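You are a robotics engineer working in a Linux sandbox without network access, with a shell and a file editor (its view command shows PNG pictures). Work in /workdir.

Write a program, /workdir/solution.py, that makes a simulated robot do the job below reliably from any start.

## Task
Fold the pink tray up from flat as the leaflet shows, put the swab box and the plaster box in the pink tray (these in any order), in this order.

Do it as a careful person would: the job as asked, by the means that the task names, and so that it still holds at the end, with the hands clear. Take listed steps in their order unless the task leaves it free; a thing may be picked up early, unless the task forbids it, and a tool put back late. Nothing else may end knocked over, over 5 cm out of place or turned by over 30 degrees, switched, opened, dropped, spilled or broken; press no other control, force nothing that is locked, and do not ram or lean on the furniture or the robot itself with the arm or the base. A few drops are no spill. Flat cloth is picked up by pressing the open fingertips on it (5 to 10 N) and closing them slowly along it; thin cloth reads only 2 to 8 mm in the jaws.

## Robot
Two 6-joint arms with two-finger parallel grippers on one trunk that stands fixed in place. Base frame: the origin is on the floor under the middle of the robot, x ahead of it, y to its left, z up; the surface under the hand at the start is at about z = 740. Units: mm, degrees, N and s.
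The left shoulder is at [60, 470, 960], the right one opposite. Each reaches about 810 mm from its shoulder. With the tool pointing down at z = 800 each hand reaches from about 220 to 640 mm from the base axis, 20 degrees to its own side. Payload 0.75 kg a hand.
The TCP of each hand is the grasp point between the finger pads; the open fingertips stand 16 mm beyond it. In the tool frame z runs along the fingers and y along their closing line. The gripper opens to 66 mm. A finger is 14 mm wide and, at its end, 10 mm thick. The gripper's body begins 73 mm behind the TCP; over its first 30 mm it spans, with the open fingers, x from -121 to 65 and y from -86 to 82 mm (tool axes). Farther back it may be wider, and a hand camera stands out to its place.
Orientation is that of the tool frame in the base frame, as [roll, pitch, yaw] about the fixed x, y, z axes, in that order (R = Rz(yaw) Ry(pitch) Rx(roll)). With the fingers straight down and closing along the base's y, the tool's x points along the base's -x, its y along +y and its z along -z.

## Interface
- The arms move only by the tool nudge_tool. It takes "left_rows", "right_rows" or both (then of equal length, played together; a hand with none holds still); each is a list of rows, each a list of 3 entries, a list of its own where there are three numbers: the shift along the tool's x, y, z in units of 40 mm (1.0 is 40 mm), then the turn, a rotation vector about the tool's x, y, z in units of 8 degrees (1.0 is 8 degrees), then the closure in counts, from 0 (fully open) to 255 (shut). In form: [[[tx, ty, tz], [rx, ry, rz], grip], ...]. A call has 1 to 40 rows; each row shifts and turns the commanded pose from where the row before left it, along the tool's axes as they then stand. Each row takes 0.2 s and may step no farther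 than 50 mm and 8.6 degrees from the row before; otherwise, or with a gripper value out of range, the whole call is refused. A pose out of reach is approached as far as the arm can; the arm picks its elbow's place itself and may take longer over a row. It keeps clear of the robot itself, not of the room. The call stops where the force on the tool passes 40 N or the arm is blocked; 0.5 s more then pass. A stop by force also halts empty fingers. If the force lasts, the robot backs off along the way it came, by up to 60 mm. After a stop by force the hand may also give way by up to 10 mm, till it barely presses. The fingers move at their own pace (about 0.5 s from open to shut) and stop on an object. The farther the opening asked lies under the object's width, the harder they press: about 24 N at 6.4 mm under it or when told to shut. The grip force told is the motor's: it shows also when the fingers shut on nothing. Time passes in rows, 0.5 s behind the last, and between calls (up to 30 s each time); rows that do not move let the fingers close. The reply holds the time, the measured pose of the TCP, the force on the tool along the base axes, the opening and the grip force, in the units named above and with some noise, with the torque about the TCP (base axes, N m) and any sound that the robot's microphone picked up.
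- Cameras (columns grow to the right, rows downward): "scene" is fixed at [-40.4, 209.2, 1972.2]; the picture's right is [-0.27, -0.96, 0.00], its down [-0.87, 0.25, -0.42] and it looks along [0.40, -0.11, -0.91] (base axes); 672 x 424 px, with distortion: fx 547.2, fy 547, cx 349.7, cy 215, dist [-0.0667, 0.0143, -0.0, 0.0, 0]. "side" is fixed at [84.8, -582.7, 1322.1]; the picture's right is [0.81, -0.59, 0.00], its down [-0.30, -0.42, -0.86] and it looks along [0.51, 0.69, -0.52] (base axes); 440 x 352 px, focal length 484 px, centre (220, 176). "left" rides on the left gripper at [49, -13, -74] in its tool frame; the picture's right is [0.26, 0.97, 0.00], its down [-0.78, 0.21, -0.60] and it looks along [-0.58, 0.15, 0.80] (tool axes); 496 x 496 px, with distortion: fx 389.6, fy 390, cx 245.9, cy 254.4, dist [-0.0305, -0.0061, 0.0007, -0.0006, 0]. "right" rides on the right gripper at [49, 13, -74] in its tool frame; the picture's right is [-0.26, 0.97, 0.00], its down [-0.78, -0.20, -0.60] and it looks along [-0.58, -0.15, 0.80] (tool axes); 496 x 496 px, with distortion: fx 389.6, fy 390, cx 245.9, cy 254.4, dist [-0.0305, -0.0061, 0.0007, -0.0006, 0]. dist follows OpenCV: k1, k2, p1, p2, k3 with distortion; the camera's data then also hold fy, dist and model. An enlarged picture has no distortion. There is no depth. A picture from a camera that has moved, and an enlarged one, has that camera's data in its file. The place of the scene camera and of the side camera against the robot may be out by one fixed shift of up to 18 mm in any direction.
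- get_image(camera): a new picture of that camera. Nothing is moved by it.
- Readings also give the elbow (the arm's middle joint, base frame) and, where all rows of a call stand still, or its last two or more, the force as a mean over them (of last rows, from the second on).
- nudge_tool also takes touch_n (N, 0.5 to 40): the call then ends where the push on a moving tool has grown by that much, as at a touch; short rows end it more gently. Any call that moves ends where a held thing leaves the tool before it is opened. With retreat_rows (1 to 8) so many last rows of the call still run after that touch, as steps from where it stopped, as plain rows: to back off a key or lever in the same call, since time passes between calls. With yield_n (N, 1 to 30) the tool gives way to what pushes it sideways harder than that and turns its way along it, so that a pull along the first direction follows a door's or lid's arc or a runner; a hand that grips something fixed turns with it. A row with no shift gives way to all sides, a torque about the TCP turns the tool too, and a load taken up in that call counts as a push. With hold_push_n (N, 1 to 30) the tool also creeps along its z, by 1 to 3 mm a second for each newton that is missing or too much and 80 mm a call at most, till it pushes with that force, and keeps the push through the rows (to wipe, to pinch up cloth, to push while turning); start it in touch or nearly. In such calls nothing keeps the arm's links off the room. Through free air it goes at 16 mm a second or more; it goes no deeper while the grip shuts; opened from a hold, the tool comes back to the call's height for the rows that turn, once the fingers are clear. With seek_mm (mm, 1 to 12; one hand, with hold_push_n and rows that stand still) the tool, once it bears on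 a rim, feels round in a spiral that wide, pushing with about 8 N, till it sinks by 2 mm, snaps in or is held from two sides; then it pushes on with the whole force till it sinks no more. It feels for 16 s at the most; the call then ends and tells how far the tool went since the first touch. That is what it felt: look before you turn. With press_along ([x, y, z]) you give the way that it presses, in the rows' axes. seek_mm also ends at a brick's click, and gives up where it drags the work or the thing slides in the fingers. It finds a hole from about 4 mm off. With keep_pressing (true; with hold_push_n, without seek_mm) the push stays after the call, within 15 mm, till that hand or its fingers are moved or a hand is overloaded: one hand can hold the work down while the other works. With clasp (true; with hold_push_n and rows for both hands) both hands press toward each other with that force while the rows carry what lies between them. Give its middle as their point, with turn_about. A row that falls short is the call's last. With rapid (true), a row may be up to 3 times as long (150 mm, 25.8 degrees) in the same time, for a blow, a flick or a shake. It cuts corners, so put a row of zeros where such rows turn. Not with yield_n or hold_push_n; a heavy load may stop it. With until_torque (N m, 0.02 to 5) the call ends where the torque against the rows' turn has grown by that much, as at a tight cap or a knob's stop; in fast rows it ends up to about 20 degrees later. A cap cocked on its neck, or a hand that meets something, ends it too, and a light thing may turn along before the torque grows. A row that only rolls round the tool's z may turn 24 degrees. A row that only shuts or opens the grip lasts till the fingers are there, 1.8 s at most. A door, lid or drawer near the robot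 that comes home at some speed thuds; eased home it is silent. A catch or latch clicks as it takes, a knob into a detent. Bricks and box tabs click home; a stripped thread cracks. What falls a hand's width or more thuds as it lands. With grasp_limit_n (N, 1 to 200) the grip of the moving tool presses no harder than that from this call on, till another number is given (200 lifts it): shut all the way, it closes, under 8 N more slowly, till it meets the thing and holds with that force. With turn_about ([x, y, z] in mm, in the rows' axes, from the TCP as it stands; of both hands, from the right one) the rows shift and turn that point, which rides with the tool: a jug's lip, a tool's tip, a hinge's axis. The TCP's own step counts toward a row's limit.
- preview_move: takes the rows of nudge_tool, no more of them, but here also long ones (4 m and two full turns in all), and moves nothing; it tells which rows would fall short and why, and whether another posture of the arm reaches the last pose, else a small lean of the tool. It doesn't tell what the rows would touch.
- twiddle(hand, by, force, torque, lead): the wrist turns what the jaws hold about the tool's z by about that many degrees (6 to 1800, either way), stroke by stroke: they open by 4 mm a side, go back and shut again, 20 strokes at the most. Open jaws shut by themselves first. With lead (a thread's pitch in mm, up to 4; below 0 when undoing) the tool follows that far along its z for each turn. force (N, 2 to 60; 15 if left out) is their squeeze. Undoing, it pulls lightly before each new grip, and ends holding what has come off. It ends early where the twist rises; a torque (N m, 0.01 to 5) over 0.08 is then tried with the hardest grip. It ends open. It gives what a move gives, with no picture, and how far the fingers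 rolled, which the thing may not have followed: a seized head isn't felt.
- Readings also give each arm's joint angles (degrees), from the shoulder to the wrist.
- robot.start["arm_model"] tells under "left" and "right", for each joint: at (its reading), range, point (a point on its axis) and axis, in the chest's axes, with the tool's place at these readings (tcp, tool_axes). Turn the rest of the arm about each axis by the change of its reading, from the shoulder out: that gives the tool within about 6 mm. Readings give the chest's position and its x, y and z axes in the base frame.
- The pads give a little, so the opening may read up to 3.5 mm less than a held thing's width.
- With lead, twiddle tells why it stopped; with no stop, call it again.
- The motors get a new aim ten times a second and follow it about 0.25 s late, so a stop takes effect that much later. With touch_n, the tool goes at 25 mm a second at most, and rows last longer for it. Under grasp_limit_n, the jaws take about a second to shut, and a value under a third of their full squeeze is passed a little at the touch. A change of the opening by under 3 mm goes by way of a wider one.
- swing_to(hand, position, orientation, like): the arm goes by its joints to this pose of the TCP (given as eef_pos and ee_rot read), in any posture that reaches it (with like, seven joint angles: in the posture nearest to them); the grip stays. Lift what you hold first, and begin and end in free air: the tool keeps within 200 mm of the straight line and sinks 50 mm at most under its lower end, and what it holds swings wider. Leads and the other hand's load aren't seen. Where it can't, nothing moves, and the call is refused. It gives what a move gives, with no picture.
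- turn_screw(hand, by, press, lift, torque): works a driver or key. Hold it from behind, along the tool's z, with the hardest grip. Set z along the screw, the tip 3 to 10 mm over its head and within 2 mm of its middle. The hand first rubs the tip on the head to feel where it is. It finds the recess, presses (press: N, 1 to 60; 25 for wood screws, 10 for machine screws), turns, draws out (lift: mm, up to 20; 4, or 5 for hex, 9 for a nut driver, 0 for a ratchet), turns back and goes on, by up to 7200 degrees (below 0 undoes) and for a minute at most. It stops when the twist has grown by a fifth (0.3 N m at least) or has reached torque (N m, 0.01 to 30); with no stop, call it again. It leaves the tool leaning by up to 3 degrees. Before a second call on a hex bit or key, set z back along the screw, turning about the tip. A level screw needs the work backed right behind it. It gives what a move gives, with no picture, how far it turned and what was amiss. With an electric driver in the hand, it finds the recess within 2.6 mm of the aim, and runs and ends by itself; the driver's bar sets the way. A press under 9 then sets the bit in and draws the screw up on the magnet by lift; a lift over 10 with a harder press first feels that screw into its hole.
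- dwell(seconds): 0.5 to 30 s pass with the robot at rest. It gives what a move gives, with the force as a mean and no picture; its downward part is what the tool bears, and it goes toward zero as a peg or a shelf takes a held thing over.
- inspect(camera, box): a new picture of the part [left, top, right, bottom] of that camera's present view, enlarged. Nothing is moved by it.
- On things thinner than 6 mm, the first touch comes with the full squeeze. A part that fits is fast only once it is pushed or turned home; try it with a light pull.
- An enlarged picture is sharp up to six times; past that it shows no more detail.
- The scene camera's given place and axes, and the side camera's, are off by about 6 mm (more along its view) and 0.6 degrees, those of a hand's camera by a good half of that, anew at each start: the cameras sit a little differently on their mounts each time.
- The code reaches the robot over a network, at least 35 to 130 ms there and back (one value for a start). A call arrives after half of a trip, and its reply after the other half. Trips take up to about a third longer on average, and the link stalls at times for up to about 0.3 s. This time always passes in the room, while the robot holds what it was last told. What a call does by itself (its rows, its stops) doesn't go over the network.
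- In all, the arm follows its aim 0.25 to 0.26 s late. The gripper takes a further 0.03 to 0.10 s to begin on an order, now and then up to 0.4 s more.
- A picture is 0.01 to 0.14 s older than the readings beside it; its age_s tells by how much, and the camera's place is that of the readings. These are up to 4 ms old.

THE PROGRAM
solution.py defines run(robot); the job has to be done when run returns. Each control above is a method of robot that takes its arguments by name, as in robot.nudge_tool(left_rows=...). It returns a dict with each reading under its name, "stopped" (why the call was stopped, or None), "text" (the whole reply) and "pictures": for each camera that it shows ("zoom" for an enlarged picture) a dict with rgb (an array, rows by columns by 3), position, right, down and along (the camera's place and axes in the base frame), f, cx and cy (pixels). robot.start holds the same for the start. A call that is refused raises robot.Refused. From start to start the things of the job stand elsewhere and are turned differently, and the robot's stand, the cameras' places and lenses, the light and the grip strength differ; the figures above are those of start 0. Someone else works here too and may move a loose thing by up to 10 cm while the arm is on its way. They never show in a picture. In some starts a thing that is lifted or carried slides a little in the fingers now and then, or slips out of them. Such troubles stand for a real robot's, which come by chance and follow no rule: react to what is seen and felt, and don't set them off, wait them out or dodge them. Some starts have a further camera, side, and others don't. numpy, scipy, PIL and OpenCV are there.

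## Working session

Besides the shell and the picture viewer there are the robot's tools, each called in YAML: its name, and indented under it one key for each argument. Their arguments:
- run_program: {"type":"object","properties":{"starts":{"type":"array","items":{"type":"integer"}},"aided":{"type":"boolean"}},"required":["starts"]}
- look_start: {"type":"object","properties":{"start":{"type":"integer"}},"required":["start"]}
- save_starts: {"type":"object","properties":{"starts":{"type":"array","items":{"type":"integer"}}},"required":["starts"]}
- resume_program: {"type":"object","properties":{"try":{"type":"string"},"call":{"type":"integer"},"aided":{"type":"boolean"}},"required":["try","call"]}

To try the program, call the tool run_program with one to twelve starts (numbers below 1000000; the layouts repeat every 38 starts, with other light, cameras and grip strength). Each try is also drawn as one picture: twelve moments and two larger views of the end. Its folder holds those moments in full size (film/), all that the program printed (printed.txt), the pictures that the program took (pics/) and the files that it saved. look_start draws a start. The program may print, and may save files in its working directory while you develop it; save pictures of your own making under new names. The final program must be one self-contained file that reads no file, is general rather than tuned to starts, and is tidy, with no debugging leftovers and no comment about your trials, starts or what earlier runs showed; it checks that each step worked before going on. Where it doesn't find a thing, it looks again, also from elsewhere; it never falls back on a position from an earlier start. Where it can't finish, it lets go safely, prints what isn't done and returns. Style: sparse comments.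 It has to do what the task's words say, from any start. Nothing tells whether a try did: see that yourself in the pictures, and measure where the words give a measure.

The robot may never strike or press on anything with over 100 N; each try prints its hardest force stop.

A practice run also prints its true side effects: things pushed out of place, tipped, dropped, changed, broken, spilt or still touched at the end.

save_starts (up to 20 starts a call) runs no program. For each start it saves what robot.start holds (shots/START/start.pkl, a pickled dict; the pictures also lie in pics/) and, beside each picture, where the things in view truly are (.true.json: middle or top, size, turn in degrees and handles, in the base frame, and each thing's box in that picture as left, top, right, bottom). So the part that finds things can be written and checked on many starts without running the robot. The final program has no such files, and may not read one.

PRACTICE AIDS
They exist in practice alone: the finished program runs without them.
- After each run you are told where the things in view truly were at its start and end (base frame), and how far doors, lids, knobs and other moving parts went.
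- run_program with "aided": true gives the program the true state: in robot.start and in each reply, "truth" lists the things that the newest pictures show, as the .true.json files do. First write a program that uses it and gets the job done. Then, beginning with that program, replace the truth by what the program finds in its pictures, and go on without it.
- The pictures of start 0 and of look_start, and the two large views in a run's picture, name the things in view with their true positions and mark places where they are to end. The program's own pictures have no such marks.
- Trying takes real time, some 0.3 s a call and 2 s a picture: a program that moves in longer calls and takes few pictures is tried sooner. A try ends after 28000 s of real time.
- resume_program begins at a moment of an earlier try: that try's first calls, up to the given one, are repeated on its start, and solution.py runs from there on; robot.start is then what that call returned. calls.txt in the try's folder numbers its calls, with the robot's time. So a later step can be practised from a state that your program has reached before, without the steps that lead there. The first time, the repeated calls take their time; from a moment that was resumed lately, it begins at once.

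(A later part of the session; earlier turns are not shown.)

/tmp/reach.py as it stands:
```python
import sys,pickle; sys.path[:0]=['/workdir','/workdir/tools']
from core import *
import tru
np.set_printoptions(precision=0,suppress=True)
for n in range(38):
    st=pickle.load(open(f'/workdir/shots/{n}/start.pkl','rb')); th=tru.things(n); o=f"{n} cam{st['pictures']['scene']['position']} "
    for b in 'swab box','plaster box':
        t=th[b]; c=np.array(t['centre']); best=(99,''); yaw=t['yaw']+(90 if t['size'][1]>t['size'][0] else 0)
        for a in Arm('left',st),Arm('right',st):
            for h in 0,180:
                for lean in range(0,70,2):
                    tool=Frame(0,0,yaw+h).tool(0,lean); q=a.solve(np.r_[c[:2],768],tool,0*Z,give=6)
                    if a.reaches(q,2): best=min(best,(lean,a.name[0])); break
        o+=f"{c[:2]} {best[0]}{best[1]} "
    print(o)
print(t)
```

```bash
cd /workdir && sed -n 1,340p src/c_work.py
```

```text
# ---------------------------------------------------------------- strokes

BENCH_X, GRIP_DEPTH, CARRY = 382, 17, 72
FOOT = np.array([HALF_LENGTH, 0, CARD / 2])

# Place and stance of a finger that pins the blank while a box is slid off it.
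ASIDE = 70, -35, -90, 15, -8

# A flap as it rolls over: outer wall, top, inner wall; the finger's reach along it, its lean and the jaws' slack.
ROLL = np.array([(33, 50, 11, 32, -2, 60), (58, 50, 10, 32, 6, 60), (80, 50, 10, 32, 10, 60),
                 (88, 58, 10, 32, 2, 60), (89, 80, 11, 32, 1, 30), (89, 97, 16, 32, 1, 12),
                 (89, 103, 30, 33, 1, 4), (90, 102, 45, 40, 0, 1), (89, 100, 56, 49, 1, 0)], float)


def slope(angle):
    return np.array([cos(angle), 0, sin(angle)])


def inward(tray):
    """The tool's axis toward the tray's middle while a hand works on a flap."""
    return np.sign(-tray.axes[:, 0] @ tray.tool(90)[:, 1]) * Y


class Hands:
    def __init__(self, body, eyes):
        self.body, self.eyes, self.move = body, eyes, body.move
        self.unseen = np.zeros(6)

    def other(self, arm):
        return self.body.on(-arm.side)

    def let_go(self):
        for _ in range(4):
            try:
                for arm in self.body.arms:
                    arm.forget()
                for arm in sorted(self.body.arms, key=lambda arm: bool(arm.pin)):
                    if arm.opening > 0 and arm.point()[2] < TABLE + 90:
                        arm.line(opening=66)
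                        arm.wait(3)
                    arm.rise(90, 8)
                    self.move()
                return self.eyes.park()
            except Trouble as trouble:
                print(f'Backing off: {trouble}')
        raise Trouble('the hands do not come free')

    def press(self, arms, force, height):
        for _ in range(6):
            for arm in arms:
                at = corner(arm.pose(arm.aim)[1])
                arm.line(np.r_[arm.point(at, arm.aim)[:2], arm.point(at)[2] - .5], at=at, push=-force * Z, rows=4, step=3)
            self.move()
            if min(arm.point()[2] for arm in arms) < TABLE + height - 20:
                break
            if all(arm.force[2] > .6 * force and abs(arm.point()[2] - arm.point(q=arm.aim)[2]) < 2 for arm in arms):
                return
        raise Trouble('the fingers do not feel what they should press on')

    def slide(self, arms, start, goal, force):
        """Moves what the fingertips press on from one pose to another."""
        at = {arm: corner(arm.pose(arm.aim)[1]) for arm in arms}
        spot = {arm: Frame(start).local(arm.point(at[arm])) for arm in arms}
        load, lag = dict.fromkeys(arms, force), dict.fromkeys(arms, 0 * Z)
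        steps = int(max(np.linalg.norm(Frame(goal)(*p) - Frame(start)(*p)) for p in spot.values()) / 6) + 1
        last, jolts = Frame(start), 0
        for k in np.r_[.2, .5, 1:steps + 1, steps, steps]:
            frame = Frame(start[:3] + (goal[:3] - start[:3]) * k / steps)
            for arm in arms:
                way, behind = ((f(*spot[arm]) - arm.point(at[arm])) * [1, 1, 0] for f in (frame, last))
                lag[arm] = np.clip(lag[arm] + .4 * behind, -5, 5)
                load[arm] += np.clip(.5 * (1.2 * force - arm.force[2]), -5, 3)
                push = -load[arm] * Z + min(k + .5, 1.5) * .35 * force * way / (np.linalg.norm(way) + 1)
                arm.line(frame(*spot[arm]) + lag[arm], at=at[arm], push=push, rows=2)
            if not self.move('force' if jolts < 2 else None):
                jolts, load, lag = jolts + 1, dict.fromkeys(arms, force), dict.fromkeys(arms, 0 * Z)
            last = frame

    def drag(self, goal):
        tray, arms = self.eyes.tray, self.body.arms
        span = 52 if tray[3:].max() > 45 else 95
        for arm in arms:
            frame, tool = Frame(tray, arm.side), Frame(LEVEL, arm.side).tool(-90, 20, -8)
            arm.swing(frame(span, 0, 85), tool, corner(tool), 0)
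            arm.line(frame(span, 0, 8), at=corner(tool), step=10)
        self.move()
        self.press(arms, 10, CARD)
        first = [arm.q for arm in arms]
        self.slide(arms, tray, goal, 7.5)
        for arm, q in zip(arms, first):
            self.eyes.touches[arm] += [q, arm.q]
        tray[:3] = goal

    def hold(self, arm, u, v, force, *stance):
        """Pins the tray's floor; gives the tray's frame as the other arm will meet it."""
        tray = Frame(self.eyes.tray, arm.side)
        tool = tray.tool(*stance)
        at = corner(tool)
        arm.swing(tray(u, v, 85), tool, at, 0)
        arm.line(tray(u, v, 12), at=at, step=12)
        arm.line(tray(u, v, CARD), at=at, step=3)
        arm.wait(1)
        arm.line(push=-force * Z, rows=5)
        self.move()
        if arm.point(at)[2] > TABLE + 12:
            raise Trouble('the holding finger does not reach the floor')
        arm.pin = arm.aim, arm.push
        return Frame(tray.pose + 2.7 * unit((tray.origin - arm.shoulder) * [1, 1, 0]), -arm.side)

    def lift_edge(self, arm, edge, tool, at, start, end, preload, aside=0, brace=4):
        """Presses the shut fingers against a cut edge and carries it up; edge(angle) is its point and direction."""
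        point, way = edge(start)
        out, height = unit(way * [1, 1, 0]), point[2] - TABLE
        below = min(height + 1.5, 16) * Z
        arm.swing(np.r_[point[:2], TABLE + 80] + 9 * out, tool(start), at, 0)
        self.move()
        arm.line(point - below + 9 * out + 11 * Z, at=at, step=12)
        arm.line(point - below + 6.5 * out, at=at, step=3)
        arm.wait(1)
        self.move()
        if height < 12:
            below = (point - arm.point(at)) * Z
        arm.line(point - below, at=at, step=2, push=aside - preload * way)
        arm.wait(1)
        self.other(arm).line(push=self.other(arm).push + brace * out - .7 * aside, rows=3)
        self.move()
        for a in np.r_[start + np.arange(1, 14, 1.4), np.arange(start + 15, end, 3), end]:
            point, way = edge(a)
            arm.line(point - below, tool(a), at, push=(aside - preload * way) * np.clip((80 - a) / 45, 0, 1))
            if start < 28 and len(arm.plan) == 14:
                self.move()
        arm.wait(1)
        self.move()

    @staticmethod
    def wall_edge(tray, end, u):
        def edge(a, radius=WALL):
            way = np.array([0, end * cos(a), sin(a)])
            return tray.world([u, end * HALF_WIDTH, CARD / 2] + radius * way), tray.axes @ way
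        return edge

    def lift_wall(self, arm, end, preload):
        holder = self.other(arm)
        tray = self.hold(holder, 16, 3, 19, -105, 35, -10) if end > 0 else self.hold(holder, 8, 15, 19, -60, 41, 15)
        edge = self.wall_edge(tray, end, 16 if end > 0 else 12)

        def tool(a):
            return tray.tool(-180, np.interp(a, [30, 80], [20 if end > 0 else 12, 24]), -3 * end)

        at = corner(tool(0), -edge(0)[1] - Z)
        self.lift_edge(arm, edge, tool, at, self.eyes.tray[WALLS[end]], 72, preload, -2 * tray.axes[:, 0], 8 + 1.5 * end)
        for a, radius in (62, 54), (48, 58), (35, 62):
            arm.line(edge(a, radius)[0], at=at, push=0 * Z, step=9)
        arm.rise(75)
        self.move()

    def fold_wall(self, arm, end):
        """Bends a raised wall far past upright and holds it there just long enough to spring back to upright."""
        tray, start = self.hold(self.other(arm), 38, -35 * end, 13, -180, 24), self.eyes.tray[WALLS[end]]
        over, rest = (178, 10) if end > 0 else (168, 7)
        edge, tool = self.wall_edge(tray, end, 32), tray.tool(-180, 16, -3 * end)
        at = corner(tool, -edge(0)[1] - Z)
        self.lift_edge(arm, edge, lambda a: tool, at, start, max(start + 18, 90), 2 * (start < 50))
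        for a in np.linspace(95, over, 11):
            arm.line(edge(a, 33)[0] + .8 * edge(a - 90)[1], tray.tool(-174, 16, end * (a - 110) / 6), at,
                     push=np.clip((a - 100) / 6, 0, 9) * edge(a + 90)[1])
        arm.wait(rest if start < 72 else 1)
        self.move()
        for a in np.linspace(over, 75, 7):
            arm.line(edge(a, 33 + (over - a) / 4)[0], at=at, push=np.clip((a - 130) / 6, 0, 9) * edge(a + 90)[1])
        arm.rise(75)
        self.move()

    def fold_ear(self, arm, end, over):
        tray, start = self.hold(self.other(arm), 48, -38 * end, 16, -180, 26), self.eyes.tray[EARS[end, arm.side]]
        start -= np.interp(start, [-45, 0], [45, 27])

        def stance(a, height):
            way, radius = np.array([-sin(a), -end * cos(a), 0]), np.interp(a, [-90, -40, 0], [23, 27, 42])
            tool = tray.tool(-90, 4 + 16 * sin(max(a, -15)), np.clip(15 * end * cos(a), -11, 6 if end > 0 else 15))
            point = [EAR_HINGE + radius * cos(a), end * (HALF_WIDTH - radius * sin(a)), height] - .8 * way
            return tray.world(point), tool, corner(tool, .035 * tray.axes @ way)

        arm.swing(*stance(start, 85), opening=0)
        arm.line(*stance(start, 60), step=9)
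        arm.line(*stance(start, 14), step=6)
        self.move()
        for a in np.linspace(start, over, int((over - start) / 7) + 2):
            arm.line(*stance(a, np.interp(a, [0, 40, 90, 165], [14, 17, 17, 8])), step=5)
            if len(arm.plan) > 13:
                self.move()
        arm.wait(1)
        self.move()
        for a in np.linspace(over, 60, 9):
            arm.line(*stance(a, 9))
        arm.rise(75)
        self.move()

    def straighten(self, arm):
        tray = self.hold(self.other(arm), 45, 0, 18, -180, 22)
        for end in 1, -1:
            tool = tray.tool(-90, 18, 4 * end)
            at = corner(tool, -end * tray.axes[:, 1]) * [1, 0, 1]
            clear = end * (HALF_WIDTH + WALL * cos(self.eyes.tray[WALLS[end]]) + 18)
            arm.swing(tray(45, clear, 75), tool, at, 0)
            arm.line(tray(45, clear, 34), at=at, step=7)
            arm.line(tray(45, 56 * end, 34), at=at, step=4)
            arm.wait(1)
            self.move()
            arm.line(tray(45, 83 * end, 34), at=at, step=7)
            arm.rise(75)
            self.move()

    def lift_flap(self, arm, preload):
        tray, rest = self.hold(self.other(arm), -5, 0, 15, -180, 24), self.eyes.tray[FLAPS[arm.side]].cumsum()

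        def edge(a):
            bent = rest + [np.interp(a, [0, 30, 75], [0, 17, 27]), np.interp(a, [0, 30, 75], [0, 24, 66]), a]
            return tray(92.3 + PANELS @ cos(bent), 0, CARD / 2 + PANELS @ sin(bent)), tray.axes @ slope(bent[2])

        out, tool = tray.axes[:, 0], tray.tool(90, -4)
        at = corner(tool, -out) * [0, 1, 1]
        self.lift_edge(arm, edge, lambda a: tool, at, 0, 75 - rest[2], preload)
        arm.line(edge(58 - rest[2])[0] + 14 * out, at=at, push=0 * Z, step=5)
        arm.rise(85)
        self.move()

    @staticmethod
    def reach(arm, tray, point, lean, opening, thickness=8.5, heading=90, **pace):
        """Places the tip of the finger that is nearer the tray's middle."""
        arm.line(tray.world(point), tray.tool(heading, lean), TIP + inward(tray) * (opening / 2 + thickness), opening, **pace)

    def roll_along(self, arm, tray, path):
        for before, after in zip(path, path[1:]):
            for outer, top, inner, along, lean, slack in np.linspace(before, after, 5)[1:]:
                way, apex = outer + top + inner, FOOT + PANELS[0] * slope(outer)
                heel = 8.5 * (way > 180 - lean)
                point = apex + PANELS[1] * slope(outer + top) + (along - heel) * slope(way) + .8 * slope(way - 90)
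                opening = np.clip((apex - point) @ slope(-lean) + .8 + slack, 6, 66)
                self.reach(arm, tray, point, lean, opening, 8.5 - heel)
            self.move('left the tool', firm=True)

    def roll_flap(self, arm):
        """A fingertip rolls a lifted flap over the ears and down into the tray."""
        tray, path = self.hold(self.other(arm), 44, 0, 15, -180, 24), ROLL.copy()
        far, high = flap_edge(self.eyes.tray[FLAPS[arm.side]])
        low = max(high - 12, 8)
        arm.swing(tray(HALF_LENGTH + far + 14, 0, 85), tray.tool(72, 12), TIP + 8.5 * inward(tray), 0)
        self.move()
        self.reach(arm, tray, [HALF_LENGTH + far + 14, 0, low], 12, 0, heading=72, step=7)
        self.reach(arm, tray, [HALF_LENGTH + far - 4, 0, low], 12, 0, heading=72, step=4)
        self.move()
        radius, first = np.hypot(far, high), np.degrees(np.arctan2(high, far))
        for k in np.linspace(0, 1, 12)[1:]:
            lean, edge = 12 - 14 * k, (radius + k * (min(radius, 83) - radius)) * slope(first + 4 + k * (58 - first))
            self.reach(arm, tray, HALF_LENGTH * X + edge - (12 - k) * slope(90 - lean), lean,
                       66 * np.clip(1.5 * k - .5, 0, 1), heading=72 + 18 * k)
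        self.move()
        self.roll_along(arm, tray, path[:2])

        # The finger sticks where it has met the card; the rest of the path has to suit that place.
        seen = self.eyes.flap_in_hand(arm, (55, 56, 11))
        outer = seen[FLAPS[arm.side][0]]
        if outer < 38:
            raise Trouble('the flap does not rise with the finger')
        finger = Frame(seen, arm.side).local(arm.point(TIP + inward(tray) * (arm.width / 2 + 8.5)))
        along = np.linalg.norm((finger - FOOT - PANELS[0] * slope(outer) - PANELS[1] * slope(outer + 56))[::2])
        path[2:-1, 3] += np.clip(along - 31, -10, 4)
        self.roll_along(arm, tray, path[1:])
        self.pinch_flap(arm, tray)

    def close_flap(self, arm):
        """Straddles a flap that has sprung half open again and closes it between both fingers."""
        tray, start = self.hold(self.other(arm), 50, 0, 15, -180, 26), self.eyes.tray[FLAPS[arm.side][0]]
        at = TIP - 33 * inward(tray)
        arc = [np.maximum(FOOT + 48 * slope(a) - 11 * Z, 3 * Z) for a in np.linspace(start, 88, 12)]
        arm.swing(tray(arc[0][0] + 8, 0, 100), tray.tool(66, 28), at, 66)
        arm.line(tray.world(arc[0] + 8 * X), at=at, step=7)
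        self.move()
        for point in arc:
            arm.line(tray.world(point), at=at, step=4)
        self.move()
        arm.line(tray.world(arc[-1] + 3 * Z), at=TIP - 21 * inward(tray), opening=42, rows=5)
        self.reach(arm, tray, FOOT + [-27, 0, 47], 15, 29, 0, rows=5)
        self.move()
        self.roll_along(arm, tray, ROLL[-4:] * [1, 1, 1, 1, 1, 0])
        self.pinch_flap(arm, tray)

    def pinch_flap(self, arm, tray):
        """Pinches a rolled flap's two walls together and strokes them down till the tabs click."""
        clicks = self.body.clicks

        def then(rest, *point, **line):
            arm.line(*point, **line)
            arm.wait(rest)
            self.move('left the tool', firm=True)

        for force in 12, 17, 20:
            arm.line(tray(EAR_HINGE, 0, 12), tray.tool(90), opening=min(arm.opening, 10), rows=6)
            then(3, opening=0)
            if arm.width > 7.5:
                then(2, tray(EAR_HINGE, 0, 13), push=8 * Z, rows=4)
            then(1, arm.point(), push=0 * Z, rows=2)
            arm.line(arm.point() - 2 * Z, push=-force * Z, rows=4)
            then(4, opening=4)
            arm.line(arm.point(), push=0 * Z, rows=3)
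            then(2, opening=10)
            if self.body.clicks >= clicks + 2:
                break
        then(2, arm.point(q=arm.aim) - 8 * tray.axes[:, 0] + 8 * Z, opening=66, rows=3)
        arm.rise(85)
        self.move()

    def seat_tabs(self, arm, u, v, force):
        tray = Frame(self.eyes.tray, arm.side)
        arm.swing(tray(u, v, 80), tray.tool(-90, 2), opening=0)
        arm.line(tray(u, v, 51), step=6)
        self.move()
        self.press([arm], force, 48)
        arm.wait(2)
        self.move()
        arm.rise(75)
        self.move()

    def hover(self, arm, name, point, tool):
        """Looks at a box from just above it and gives its pose as this hand sees it."""
        arm.swing(point + 110 * Z - 30 * tool[:, 2], tool, opening=66)
        view, box = self.eyes.from_hand(arm, point - 45 * tool[:, 2] + 15 * Z, tool), self.eyes.boxes[name]
        seen = climb(lambda box: view.score(name, box_shape(box)), box, [12, 12, 2, 0, 0, 0])
        if view.match(name, box_shape(seen)) > .4 and np.abs(seen - box).max() < 14:
            return seen
        confirmed, self.unseen = np.abs(self.unseen - box).max() < 5, box
        if confirmed:
            return box
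        raise Trouble(f'the {name} is not where it was')

    def slide_box(self, name, arm, tool, goal, on_blank):
        box = self.eyes.boxes[name]
        if on_blank:
            self.hold(self.other(arm), *ASIDE[:2], 17, *ASIDE[2:])
```

```bash
cd /workdir && sed -n 341,700p src/c_work.py
```

```text
        seen = self.hover(arm, name, Frame(box)(0, 0, box[5]), tool)
        top = Frame(seen)(0, 0, box[5]) - 8 * unit(Frame(goal).origin - Frame(box).origin)
        arm.line(top + 25 * Z, at=corner(tool), opening=0, rows=4)
        arm.line(top + 5 * Z, at=corner(tool), step=6)
        self.move()
        self.press([arm], 7, box[5])
        self.slide([arm], box, goal, 7)

    def grasp_poses(self, box, way, lean, slot):
        box_frame, tray, height = Frame(box), Frame(self.eyes.tray), box[5] - GRIP_DEPTH
        return ((box_frame(0, 0, height), box_frame.tool(90 * way, 0, lean * way)),
                (tray(slot, 0, height + CARD), tray.tool(-90, 0, -lean)))

    def lower(self, arm, point, tool, short=GRIP_DEPTH + 3):
        arm.line(point + 12 * Z, tool, step=8)
        arm.line(point, step=4)
        arm.wait(1)
        self.move()
        if arm.point()[2] > point[2] + short:
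            raise Trouble('something is in the way below the hand')

    def pack(self, name, arm, *grasp):
        box = self.eyes.boxes[name]
        point, tool = self.grasp_poses(box, *grasp)[0]
        take, put = self.grasp_poses(self.hover(arm, name, point + GRIP_DEPTH * Z, tool), *grasp)
        arm.line(take[0] + (GRIP_DEPTH + 14) * Z, take[1], step=8)
        self.move()
        self.lower(arm, *take, 8)
        arm.line(opening=24)
        arm.wait(4)
        self.move()
        if arm.width < 31:
            raise Trouble(f'the fingers missed the {name}')
        try:
            arm.line(take[0] + CARRY * Z, step=9)
            self.move()
            arm.swing(put[0] + CARRY * Z, put[1])
            arm.wait(1)
            self.move()
            self.lower(arm, *put)
        except Trouble:
            arm.forget()
            if arm.width > 31:
                arm.rise(take[0][2] - TABLE + CARRY, 8)
                arm.swing(take[0] + CARRY * Z, take[1])
                self.lower(arm, *take)
            raise
        arm.line(opening=arm.width + 8)
        arm.wait(3)
        arm.rise(max(80, box[5] + 25), 7)
        self.move()


# ---------------------------------------------------------------- the job

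# Room on the table for the flat blank and the fingers: least u, most u and most v, on the lifting arm's side.
WORK_ROOM = np.array([(-152, 152, 117), (-228, 228, 68), (-5, 48, 143)])
EASY = 52
SHIFTS = np.array(sorted(itertools.product(range(-200, 201, 10), repeat=2), key=np.linalg.norm)[3:])


class Job:
    def __init__(self, robot):
        self.body = Body(robot)
        self.eyes = Eyes(self.body)
        self.hands = Hands(self.body, self.eyes)
        self.to_do = ['folding the tray'] + [f'packing the {name}' for name in BOXES]
        self.failures = []

    def attempt(self, stroke, *arguments):
        """Gives the trouble that ended a stroke early, if any."""
        try:
            stroke(*arguments)
        except Trouble as trouble:
            print(f'{stroke.__name__}: {trouble}')
            self.hands.let_go()
            return trouble

    def distrust(self, arm, tool):
        """A way of handling a box costs more each time that it has failed."""
        return 12 * sum(arm is other and np.abs(tool - tried).max() < .3 for other, tried in self.failures)

    def look_round(self):
        self.eyes.follow_tray()
        self.eyes.survey()

    def choose_bench(self):
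        """The place for the folding: within both arms' reach and clear of the things on either side."""
        offset = np.mean([arm.errors[12:14] for arm in self.body.arms], 0)
        band = MAP[np.abs(MAP[:, 0, 0] - offset[0] - BENCH_X - 30) < 110]
        crowd = np.minimum(self.eyes.cluttered(band + 50 * Z).sum(0), 6)

        def cost(y):
            return crowd @ np.exp((200 - np.abs(band[0, :, 1] - offset[1] - y)) / 35) + (y / 40) ** 2

        y = min(np.r_[-85:-19:5, 20:91:5], key=cost)
        self.bench, self.lifter = np.r_[offset + [BENCH_X, y], -90], self.body.on(-y)

    def room(self, box, tray):
        u, v = Frame(tray, self.lifter.side).local(footprint(box)).T[:2, :, None]
        return np.max([WORK_ROOM[:, 0] - u, u - WORK_ROOM[:, 1], np.abs(v) - WORK_ROOM[:, 2]], 0).min()

    def taken(self, points, name):
        """Which points lie in the other box or in the tray's walls."""
        other = next(box for key, box in self.eyes.boxes.items() if key != name)
        hit = (np.abs(Frame(other).local(points)[:, :2]) < other[3:5] / 2).all(1)
        if self.eyes.tray[3:].max() < 45:
            return hit
        reach = np.abs(Frame(self.eyes.tray).local(points)[:, :2])
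        return hit | ((reach < [HALF_LENGTH + 4, HALF_WIDTH + 6]).all(1) & (reach > [INSIDE - 1, HALF_WIDTH - 3]).any(1))

    def slides(self, name, good):
        """Free places that are good and that a box can slide to, nearest first."""
        box = self.eyes.boxes[name]

        def blocked(box):
            points = footprint(box, 4)
            return (self.taken(points, name) | self.eyes.cluttered(points)).sum()

        for shift in SHIFTS:
            goal = box + np.r_[shift, np.zeros(4)]
            path = np.linspace(box, goal, int(np.linalg.norm(shift) / 15) + 2)
            if not blocked(goal) and max(map(blocked, path)) <= blocked(box) and good(goal):
                yield goal

    def crowds_holder(self, arm, point, tool):
        holder = self.hands.other(arm)
        tray = Frame(self.eyes.tray, holder.side)
        held = holder.outline(tray(*ASIDE[:2], 0), tray.tool(*ASIDE[2:]))
        return np.linalg.norm(held - arm.outline(point, tool)[:, None], axis=2).min() < 75

    def shift_box(self, name, good):
        box, ways = self.eyes.boxes[name], []
        on_blank = self.eyes.tray[3:].max() < 45 and self.room(box, self.eyes.tray) < -4
        for goal in itertools.islice(self.slides(name, good), 6):
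            tops = [Frame(place)(0, 0, box[5]) for place in (box, goal)]
            for arm, bearing, heading in itertools.product(self.body.arms, range(-90, 91, 45), range(-120, 121, 30)):
                way = arm.shoulder - tops[0]
                frame = Frame([0, 0, np.degrees(np.arctan2(way[1], way[0])) + bearing])
                for lean in range(6, 47, 5):
                    tool = frame.tool(heading - bearing, lean)
                    if all(arm.reaches(arm.solve(top, tool, give=0), 5) for top in tops):
                        cost = lean + (abs(heading) + abs(bearing)) / 20 + np.linalg.norm(goal - box) / 4
                        cost += sum(self.eyes.risk(top, tool) for top in tops) + self.distrust(arm, tool)
                        if not (on_blank and any(self.crowds_holder(arm, top, tool) for top in tops)):
                            ways.append((cost, arm, tool, goal))
                        break
        if ways:
            _, arm, tool, goal = min(ways, key=lambda way: way[0])
            if self.attempt(self.hands.slide_box, name, arm, tool, goal, on_blank):
                self.failures.append((arm, tool))
            self.look_round()
        return bool(ways)

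    def clear_room(self, tray, margin=0):
        for _ in range(8):
            in_way = [name for name, box in self.eyes.boxes.items() if self.room(box, tray) < margin]
            if not any(self.shift_box(name, lambda box: self.room(box, tray) > margin + wish)
                       for wish in (10, 4) for name in in_way):
                return

    def bring_to_bench(self):
        for _ in range(8):
            self.clear_room(self.bench, 4)
            miss = self.eyes.tray[:3] - self.bench
            if -5 < miss[0] < 8 and abs(miss[1]) < 15 and abs(miss[2]) < 4 and self.eyes.touches[self.lifter]:
                return
            self.attempt(self.hands.drag, self.bench)
            self.look_round()
        raise Trouble('the blank does not stay where it can be folded')

    def stroke(self, stroke, *arguments, scans=(), peek=None):
        """Clears the room for a stroke on the tray, makes it and sees what came of it."""
        if (np.abs(self.eyes.tray[:3] - self.bench) > [38, 35, 10]).any() or self.eyes.tray[0] < self.bench[0] - 9:
            self.bring_to_bench()
        if self.eyes.tray[WALLS[1]] < 45:
            self.clear_room(self.eyes.tray.copy(), -3)
        trouble, slant = self.attempt(stroke, *arguments), None
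        if peek:
            arm, spot, heading = peek
            tray = Frame(self.eyes.tray, arm.side)
            self.eyes.aside(self.hands.other(arm))
            slant = self.eyes.peek(arm, tray(*spot), tray.tool(heading))
        self.eyes.follow_tray(scans, slant)
        if trouble:
            self.eyes.survey()
        if isinstance(trouble, OutOfReach):
            self.bring_to_bench()

    def raise_wall(self, end):
        hinge, ears = WALLS[end], [EARS[end, side] for side in SIGNS]
        scans = [(hinge, np.arange(0, 101, 5))]
        peek = self.hands.other(self.lifter), (90, 60 * end, 0), -15
        preloads = itertools.cycle((4, 6, 3, 8, 5, 1) if end > 0 else (12, 10, 13, 8, 11, 6))
        for _ in range(10):
            if self.eyes.tray[hinge] < 19:
                self.stroke(self.hands.lift_wall, self.lifter, end, next(preloads), scans=scans, peek=peek)
                continue
            self.stroke(self.hands.fold_wall, self.lifter, end, peek=peek,
                        scans=scans + [(ears, [(a, a) for a in range(-48, 1, 4)])])
            if self.eyes.tray[hinge] > 82:
                return
        raise Trouble('a long wall does not stay up')

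    def tuck_ear(self, side, end):
        hinge, over = EARS[end, side], 170
        for _ in range(5):
            angle = self.eyes.tray[hinge]
            if angle > 78:
                return
            over = min(over + (90 - angle) * (angle > 50), 184)
            self.stroke(self.hands.fold_ear, self.body.on(side), end, over, scans=[(hinge, np.arange(-40, 131, 6))])
        raise Trouble('an ear does not stay in')

    def close_side(self, side):
        arm, hinges, clicks = self.body.on(side), FLAPS[side], self.body.clicks
        ears = [EARS[end, side] for end in SIGNS]
        look = dict(scans=[(hinges, FLAP_STATES)], peek=(arm, (140, 0, 0), 90))
        preloads = itertools.cycle((9, 7, 11, 5, 13))
        presses = [(86, 0, 14), (84, 30, 18), (84, -30, 18), (82, 0, 24), (88, 0, 24)]
        for _ in range(12):
            angles, clicked = self.eyes.tray[hinges], self.body.clicks >= clicks + 2
            closed = angles[0] > 76
            if closed and (clicked or not presses):
                self.eyes.tray[hinges + ears] = *FLAP_STATES[-1], 90, 90
                self.eyes.locked += hinges + ears
                return None if clicked else print('The tabs of one side were not heard to click home.')
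            if closed:
                self.stroke(self.hands.seat_tabs, arm, *presses.pop(0), scans=look['scans'])
            elif angles.sum() > 112:
                self.stroke(self.hands.close_flap, arm, **look)
            elif flap_edge(angles)[1] < 14:
                self.stroke(self.hands.lift_flap, arm, next(preloads), **look)
            else:
                self.stroke(self.hands.roll_flap, arm, **look)
        raise Trouble('a side does not close')

    def fold(self):
        self.eyes.park()
        self.eyes.find_tray()
        self.eyes.gauge()
        for arm in self.body.arms:
            any(self.eyes.calibrate(arm, False) for _ in range(2))
        self.eyes.survey()
        self.choose_bench()
        for arm in self.body.arms:
            for _ in range(3):
                self.bring_to_bench()
                if self.eyes.calibrate(arm, True):
                    break
            else:
                raise Trouble(f'the {arm.name} camera does not make out the blank')
        self.bench[0] = BENCH_X + np.mean([arm.errors[12] for arm in self.body.arms])
        self.bring_to_bench()
        for end in SIGNS:
            self.raise_wall(end)
        for side, end in itertools.product((1, -1), repeat=2):
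            self.tuck_ear(side, end)
        for _ in range(3):
            self.stroke(self.hands.straighten, self.lifter)
            if min(self.eyes.tray[list(WALLS.values())]) > 78:
                break
        for side in self.lifter.side, -self.lifter.side:
            self.close_side(side)

    def stowed(self, name):
        box = self.eyes.boxes[name]
        return box[5] != ON_RIM[2] and self.eyes.within(footprint(box), 8).all()

    def slots(self, name):
        """Where along the tray a box and the fingers round it have room."""
        other = next(key for key in BOXES if key != name)
        if not self.stowed(other):
            return [-38, 38]
        u = Frame(self.eyes.tray).local(footprint(self.eyes.boxes[other]))[:, 0]
        gaps = (-INSIDE, u.min()), (u.max(), INSIDE)
        return [(low + high) / 2 for low, high in gaps if high - low > self.eyes.boxes[name][3] + 24]

    def grasps(self, name, box):
        """Ways to take a box and set it into the tray, each with its cost."""
        fingers = Frame(box).world(np.array(list(itertools.product((-47, -40, -33, 33, 40, 47), (-11, 11), [0]))))
        if box[5] < ON_RIM[2] and self.taken(fingers, name).any():
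            return
        for arm, way, slot in itertools.product(self.body.arms, SIGNS, self.slots(name)):
            for lean in range(0, 36, 5):
                poses = self.hands.grasp_poses(box, way, lean, slot)
                joints = [arm.solve(*pose, give=7) for pose in poses]
                if all(arm.reaches(q, 2) for q in joints):
                    tilts = [np.linalg.norm(turn_of(arm.pose(q)[1].T @ tool)) for q, (_, tool) in zip(joints, poses)]
                    cost = lean + 3 * sum(tilts) + self.eyes.risk(*poses[0]) + 12 * (slot * arm.side < 0)
                    yield cost + self.distrust(arm, poses[0][1]), arm, way, lean, slot

    def pack(self):
        self.look_round()
        for _ in range(12):
            outside = [name for name in BOXES if not self.stowed(name)]
            self.to_do = [f'packing the {name}' for name in outside]
            if not outside:
                return
            names = outside if self.slots(outside[0]) else [name for name in BOXES if name not in outside]
            ways = [(cost, name, *way) for name in names for cost, *way in self.grasps(name, self.eyes.boxes[name])]
            best = min(ways, key=lambda way: way[0], default=[np.inf])
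            if best[0] > EASY and any(self.shift_box(name, lambda box: any(
                    way[0] < EASY - 8 for way in self.grasps(name, box))) for name in names):
                continue
            if not ways:
                break
            _, name, arm, *grasp = best
            if self.attempt(self.hands.pack, name, arm, *grasp):
                self.failures.append((arm, self.hands.grasp_poses(self.eyes.boxes[name], *grasp)[0][1]))
            self.look_round()
        raise Trouble('a box cannot be brought into the tray')


def run(robot):
    job = Job(robot)
    try:
        job.fold()
        job.to_do.pop(0)
        job.pack()
        print('The tray is folded and holds both boxes.')
    except Trouble as trouble:
        print(f'Stopped because {trouble}. Not done: {", ".join(job.to_do)}.')
        try:
            job.hands.let_go()
        except Trouble as trouble:
            print(f'At the end {trouble}.')
```

```bash
cd /workdir && cat spy.py tools/build.sh tools/reach.py tools/brief.py; ls tools runs | head -120
```

```text
"""practice harness: log.txt (one line per stroke/look) and calls.log (one line per move)"""
import sys,time,pickle
import numpy as np
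N='front wall,back wall,left front ear,right front ear,left back ear,right back ear,left outer wall,left wall top,left inner wall,right outer wall,right wall top,right inner wall'.split(',')
KEYS=('time','left_','right_','chest','left joints','right joints','stops so far')
def f(a,d=0): return '['+' '.join(f'{x:.{d}f}' for x in np.ravel(a))+']'
class Spy:
    def __init__(s,r): s._r=r; s.n=0; s.start=r.start; s.Refused=r.Refused; s.T={}; s.t=0; s.note(r.start)
    def note(s,r):
        s.now={t['name'].replace('pink tray ','').replace('pink ',''):t for t in r.get('truth',[])}; s.T.update(s.now); s.t=r.get('time',s.t)
    def __getattr__(s,k):
        def g(**kw):
            r=getattr(s._r,k)(**kw); s.n+=1; s.note(r)
            ex=' / '.join(l for l in r['text'].split('\n') if not l.startswith(KEYS))
            if (k=='nudge_tool' and ex) or 'heard' in ex or r['stopped']: print('  TEXT',s.n,ex[:200],r['stopped'])
            return r
        return g
    def pose(s):
        if 'tray' not in s.T: return np.zeros(3)
        t=s.T['tray']; c=np.array(t['centre'][:2]); y=t['yaw']; y=y if y<0 else y-180
        a=np.radians(y); u=np.array([np.cos(a),np.sin(a)]); num=den=0
        for n,p in s.now.items():
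            if 'wall' in n and ('left' in n or 'right' in n) and 'pivot' in p and 'tray' in s.now:
                d=np.array(p['pivot'][:2])-c; l=d@u; num+=l*(u[0]*d[1]-u[1]*d[0]); den+=l*l
        return np.r_[c,y+(np.degrees(num/den) if den else 0)]
    def angles(s): return np.array([s.T.get(n,{}).get('now',0) for n in N])
    def box(s,n):
        t=s.T.get(n); return np.r_[t['centre'],t['yaw']%180,t['tilt']] if t else np.zeros(5)
def wrap(g):
    run,Body,Job,Eyes,Frame=(g[k] for k in('run','Body','Job','Eyes','Frame')); S={}
    def patch(c,name,new):
        old=getattr(c,name); setattr(c,name,lambda *a,**k:new(old,*a,**k))
    def init(old,job,robot): old(job,robot); S['job']=job
    def move(old,body,*h,**k):
        busy=[a for a in body.arms if a.plan]; fr=sys._getframe(2)
        if fr.f_code.co_name=='then': fr=fr.f_back
        try: return old(body,*h,**k)
        finally:
            r=S['r']; T=Frame(S['job'].eyes.tray); A=r.angles()
            if busy:
                S['log'].write(f"{r.n} {fr.f_code.co_name}:{fr.f_lineno} "+' '.join(f"{a.name[0]}{f(T.local(a.point()))} e{f((a.point()-a.point(q=a.aim))@T.axes)} F{f(-a.force@T.axes)} w{a.width:.0f}" for a in busy)+f" | {f(r.pose())} {f(A)}"+''.join(' '+f(r.box(n)) for n in('swab box','plaster box') if n in r.now and S.get('name') in('pack','slide_box'))+'\n')
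                S['trace'].append(A)
    def attempt(old,job,stroke,*args):
        S['trace']=[]; S['name']=stroke.__name__; r=S['r']; n=r.n
        ok=old(job,stroke,*args); tr=np.array(S['trace'] or [r.angles()]); ch=np.flatnonzero(np.ptp(tr,axis=0)>9)
        print(f"{n}-{r.n} t{r.t:.0f} {stroke.__name__}",*[a.name if hasattr(a,'name') else f(a) if np.ndim(a)==1 else '' if np.ndim(a) else a if isinstance(a,str) else f'{a:.0f}' for a in args],'FAILED' if ok else '',' '.join(''.join(w[0] for w in N[i].split()).upper()+f'^{tr[:,i].max():.0f}' for i in ch))
        return ok
    def fit_tray(old,e,*a):
        ok=old(e,*a); r=S['r']; d=e.tray[3:]-r.angles()
        print(f"    see {f(e.tray[:3])} d{f(e.tray[:3]-r.pose(),1)} "+(f"true{f(r.angles())} "+' '.join(f'{i}:{x:+.0f}' for i,x in enumerate(d) if abs(x)>(4 if i>1 else 1.5)) if r.T else f(e.tray[3:]))+f" m{S.get('m',0):.2f}",'' if ok else 'NOMATCH'); return ok
    def match(old,v,*a): S['m']=old(v,*a); S.setdefault('ms',{})[a[0]]=S['m']; return S['m']
    def survey(old,e):
        old(e); r=S['r']; off=(e.tray[:3]-r.pose())[:2]
        print('    boxes',*[f"{f(b)} m{S['ms'][n]:.2f}"+(f" d{f(np.r_[b[:2]-off-r.box(n)[:2],(b[2]-r.box(n)[3]+90)%180-90])} z{r.box(n)[2]:.0f} t{r.box(n)[4]:.0f}" if r.T else '') for n,b in e.boxes.items()])
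    def hover(old,h,arm,name,*a):
        b=old(h,arm,name,*a); print(f"    hover d{f((b-h.eyes.boxes[name])[:3],1)} m{S['m']:.2f}"); return b
    def flap(old,e,arm,a):
        t=old(e,arm,a); i=g['FLAPS'][arm.side]; print(f"    FLAP {S['r'].n} {f(t[i])} true {f(S['r'].angles()[np.array(i)-3])} d{f(t[:2]-e.tray[:2],1)}"); return t
    def bench(old,job): old(job); print('bench',f(job.bench),job.lifter.name,'shift',f(job.eyes.shift))
    import os,re
    m=re.search(r'start(\d+)',os.getcwd()); mode=int(m[1])//38 if m else 0
    def pinch(old,h,arm,tray):
        if mode!=4 or arm.side>0 or S.get('forced'): return old(h,arm,tray)
        S['forced']=1; raise g['Trouble']('FORCED 4')
    def along(old,h,arm,tray,path):
        if mode!=3 or arm.side>0 or S.get('forced') or len(path)<5: return old(h,arm,tray,path)
        S['forced']=1; old(h,arm,tray,path[:-1]); raise g['Trouble']('FORCED 3')
    def lower(old,h,arm,point,tool,*short):
        if mode not in(5,6) or short or S.get('forced'): return old(h,arm,point,tool,*short)
        S['forced']=1; T=Frame(h.eyes.tray); u=np.sign(T.local(point)[0])
        arm.line(arm.point(q=arm.aim)+T.axes@([30*u,-25,0] if mode==5 else [125*u,0,0])); arm.wait(2); arm.line(opening=66); arm.wait(3); h.move(); arm.width=24; raise g['Trouble']('FORCED drop')
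    patch(g['Hands'],'pinch_flap',pinch); patch(g['Hands'],'roll_along',along); patch(g['Hands'],'lower',lower)
    fe=g['fit_errors']
    def fit_errors(arm,sights,touches):
        e=fe(arm,sights,touches); print('  cal',arm.name,len(sights),None if e is None else f"off{f(e[:6],1)} sag{f(e[7:11],2)} bp{f(e[12:15],1)} mp{f(e[15:18],1)}"); return e
    g['fit_errors']=fit_errors
    for c,n,new in((Job,'__init__',init),(Body,'move',move),(Job,'attempt',attempt),(Eyes,'fit_tray',fit_tray),(g['View'],'match',match),(Eyes,'survey',survey),(g['Hands'],'hover',hover),(Job,'choose_bench',bench),(Eyes,'flap_in_hand',flap)): patch(c,n,new)
    def spied(robot):
        out=sys.stdout; sys.stdout=open('log.txt','w',buffering=1); S.update(r=Spy(robot),log=open('calls.log','w',buffering=1),trace=[]); t=time.time()
        try: run(S['r'])
        finally: print(f"END calls {S['r'].n} t{S['r'].t:.0f} real {time.time()-t:.0f} cpu {time.process_time():.0f} clicks {S['job'].body.clicks}"); sys.stdout=out
    spied.S=S
    return spied
#!/bin/bash
# build.sh -> prog.py ; build.sh dev -> solution.py wraps prog with logging ; build.sh final -> solution.py = prog.py
cd /workdir; (cat src/a_core.py; echo; echo; cat src/b_see.py; echo; echo; cat src/c_work.py) > prog.py
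[ "$1" = final ] && cp prog.py solution.py
[ "$1" = dev ] && (cat prog.py; echo; echo "import sys; sys.path.insert(0,'/workdir'); import spy; run=spy.wrap(globals())") > solution.py
true
"""joint margins of each stroke over the bench area (ideal arm)"""
import sys,pickle; sys.path[:0]=['/workdir']
import prog; from prog import *
class R: start=pickle.load(open('/workdir/shots/0/start.pkl','rb')); Refused=RuntimeError
body=Body(R); eyes=Eyes(body); H=Hands(body,eyes); rec=[]
def add(self,q,opening=None,push=None):
    self.aim=q; self.opening=self.opening if opening is None else opening; self.push=self.push if push is None else np.array(push,float); self.plan.append((q,self.opening,self.push)); rec.append((self.name,q,sys._getframe(2).f_lineno))
Arm.add=add
def move(*a,**k):
    for a in body.arms:
        a.plan=[]; a.q=a.aim; a.force=-a.push; a.width=max(a.opening,6)
    return True
eyes.flap_in_hand=lambda arm,a:np.r_[eyes.tray[:9],a,a]
body.move=H.move=move
def trial(tray,f):
    eyes.tray=np.array(tray,float)
    for a in body.arms: a.push=0*Z; l=Frame(LEVEL,a.side); a.aim=a.q=a.solve(l(400,285,170),l.tool(-90,4))
    rec.clear()
    try: f(); eyes.park()
    except Trouble: pass
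    m=[(min((q-LOWEST).min(),(HIGHEST-q).min()),n[0],np.minimum(q-LOWEST,HIGHEST-q).argmin(),q,l) for n,q,l in rec]
    return min(m,key=lambda t:t[0])
up=[83,83,-30,-30,-20,-20]; ins=[83,83,90,90,90,90]; z6=[0]*6
def S(y):
    L=body.on(-y); d={}
    for e in SIGNS:
        d[f'lift_wall{e}']=(z6+z6,lambda e=e:H.lift_wall(L,e,8)); d[f'fold_wall{e}']=([30,30,0,0,0,0]+z6,lambda e=e:H.fold_wall(L,e))
    for s in SIGNS:
        a=body.on(s)
        for e in SIGNS: d[f'ear{s}{e}']=(up+z6,lambda a=a,e=e:H.fold_ear(a,e,175))
        d[f'lift_flap{s}']=(ins+z6,lambda a=a:H.lift_flap(a,9)); d[f'roll{s}']=(ins+[7,12,0]*2,lambda a=a:H.roll_flap(a))
        d[f'open{s}']=(ins+[51,36,67]*2,lambda a=a:H.close_flap(a))
        d[f'seat{s}']=(ins+[90,86,94]*2,lambda a=a:H.seat_tabs(a,86,0,14))
    d['straighten']=(ins+z6,lambda:H.straighten(L))
    return d
if __name__=='__main__':
    for k in S(1):
        if sys.argv[1:] and not any(k.startswith(w) for w in sys.argv[1:]): continue
        row=[]
        for y in(-100,-70,-10,10,70,100):
            st,f=S(y)[k]
            m=min((trial([x,y,yaw]+st,f)+(x,yaw) for x in(376,412) for yaw in(-96,-84)),key=lambda t:t[0])
            row.append(f'{y}:{m[0]:.0f}'+(f'({m[1]}{m[2]}={m[3][m[2]]:.0f} L{m[4]} x{m[5]} {m[6]})' if m[0]<1.9 else ''))
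        print(k,*row)
"""brief.py RUN [starts] : one compact paragraph per start"""
import sys,glob,re
run=sys.argv[1]
for d in sorted(glob.glob(f'/workdir/runs/{run}_start*'),key=lambda d:int(d.split('start')[1])):
    n=d.split('start')[1]
    if sys.argv[2:] and n not in sys.argv[2:]: continue
    out=[]
    for l in open(d+'/log.txt'):
        l=l.rstrip()
        m=re.match(r'(\d+)-(\d+) t\d+ (\w+) ?(.*)',l)
        if m:
            a=re.sub(r'\[.*?\]| [LR][FB]E\^0','',m[4]).replace('left','L').replace('right','R').replace(' box','').split()
            keep=m[3] in('roll_flap','lift_flap','lift_wall') or 'FAILED' in a
            out.append(f"{m[3]}({' '.join(x for x in a if keep or '^' not in x)})"+(f'@{m[1]}' if 'FAILED' in a or m[3]=='roll_flap' else ''))
        elif 'TEXT' in l:
            m=re.match(r' *TEXT (\d+) (.*)',l); t=m[2]
            out.append(f"<{m[1]} "+('FORCE '+t.split('(')[1][0] if 'passed its limit' in t else t.replace(' None','').replace('heard: ','')[:40])+'>')
        elif l.startswith('bench'): out.append(l.split('shift')[0])
        elif 'NOMATCH' in l: out.append('NOMATCH')
        elif not l.startswith(' ') and 'cut short' not in l: out.append('{'+l[:130]+'}')
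    s=' '.join(out); s=re.sub(r'(fold_ear\(\w -?1 170\) ){4}','ears ',s)
    print(f'## {n}:',s)
runs:
003_start0
004_start0
005_start16
006_start26
007_start35
008_start35
008_start5
009_start35
010_start26
011_start26
012_start26
013_start13
013_start24
013_start9
014_start26
015_start9
016_start9
017_start0
018_start0
019_start0
020_start0
021_start0
022_start0
023_start0
024_start0
025_start0
026_start0
027_start0
028_start0
029_start0
030_start0
031_start0
032_start0
033_start0
034_start0
035_start0
036_start0
037_start0
038_start0
039_start0
040_start0
041_start0
042_start0
043_start0
044_start0
045_start0
046_start0
047_start0
048_start16
048_start22
048_start5
049_start16
049_start28
050_start16
050_start22
050_start28
050_start5
051_start16
051_start28
052_start16
052_start22
052_start28
056_start0
056_start1
057_start2
057_start22
057_start3
057_start30
057_start4
057_start9
058_start11
058_start15
058_start2
058_start28
058_start29
058_start3
058_start31
058_start6
059_start10
059_start114
059_start119
059_start12
059_start153
059_start2
059_start28
059_start29
059_start3
059_start6
059_start7
059_start8
060_start1
060_start10
060_start2
060_start28
060_start29
060_start6
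060_start7
060_start9
061_start3
061_start9
062_start10
062_start12
062_start15
062_start2
062_start28
062_start29
062_start7
062_start8
063_start115
063_start128
063_start157
063_start16
063_start17
063_start18
063_start19
063_start196
063_start20
063_start203
063_start21
```

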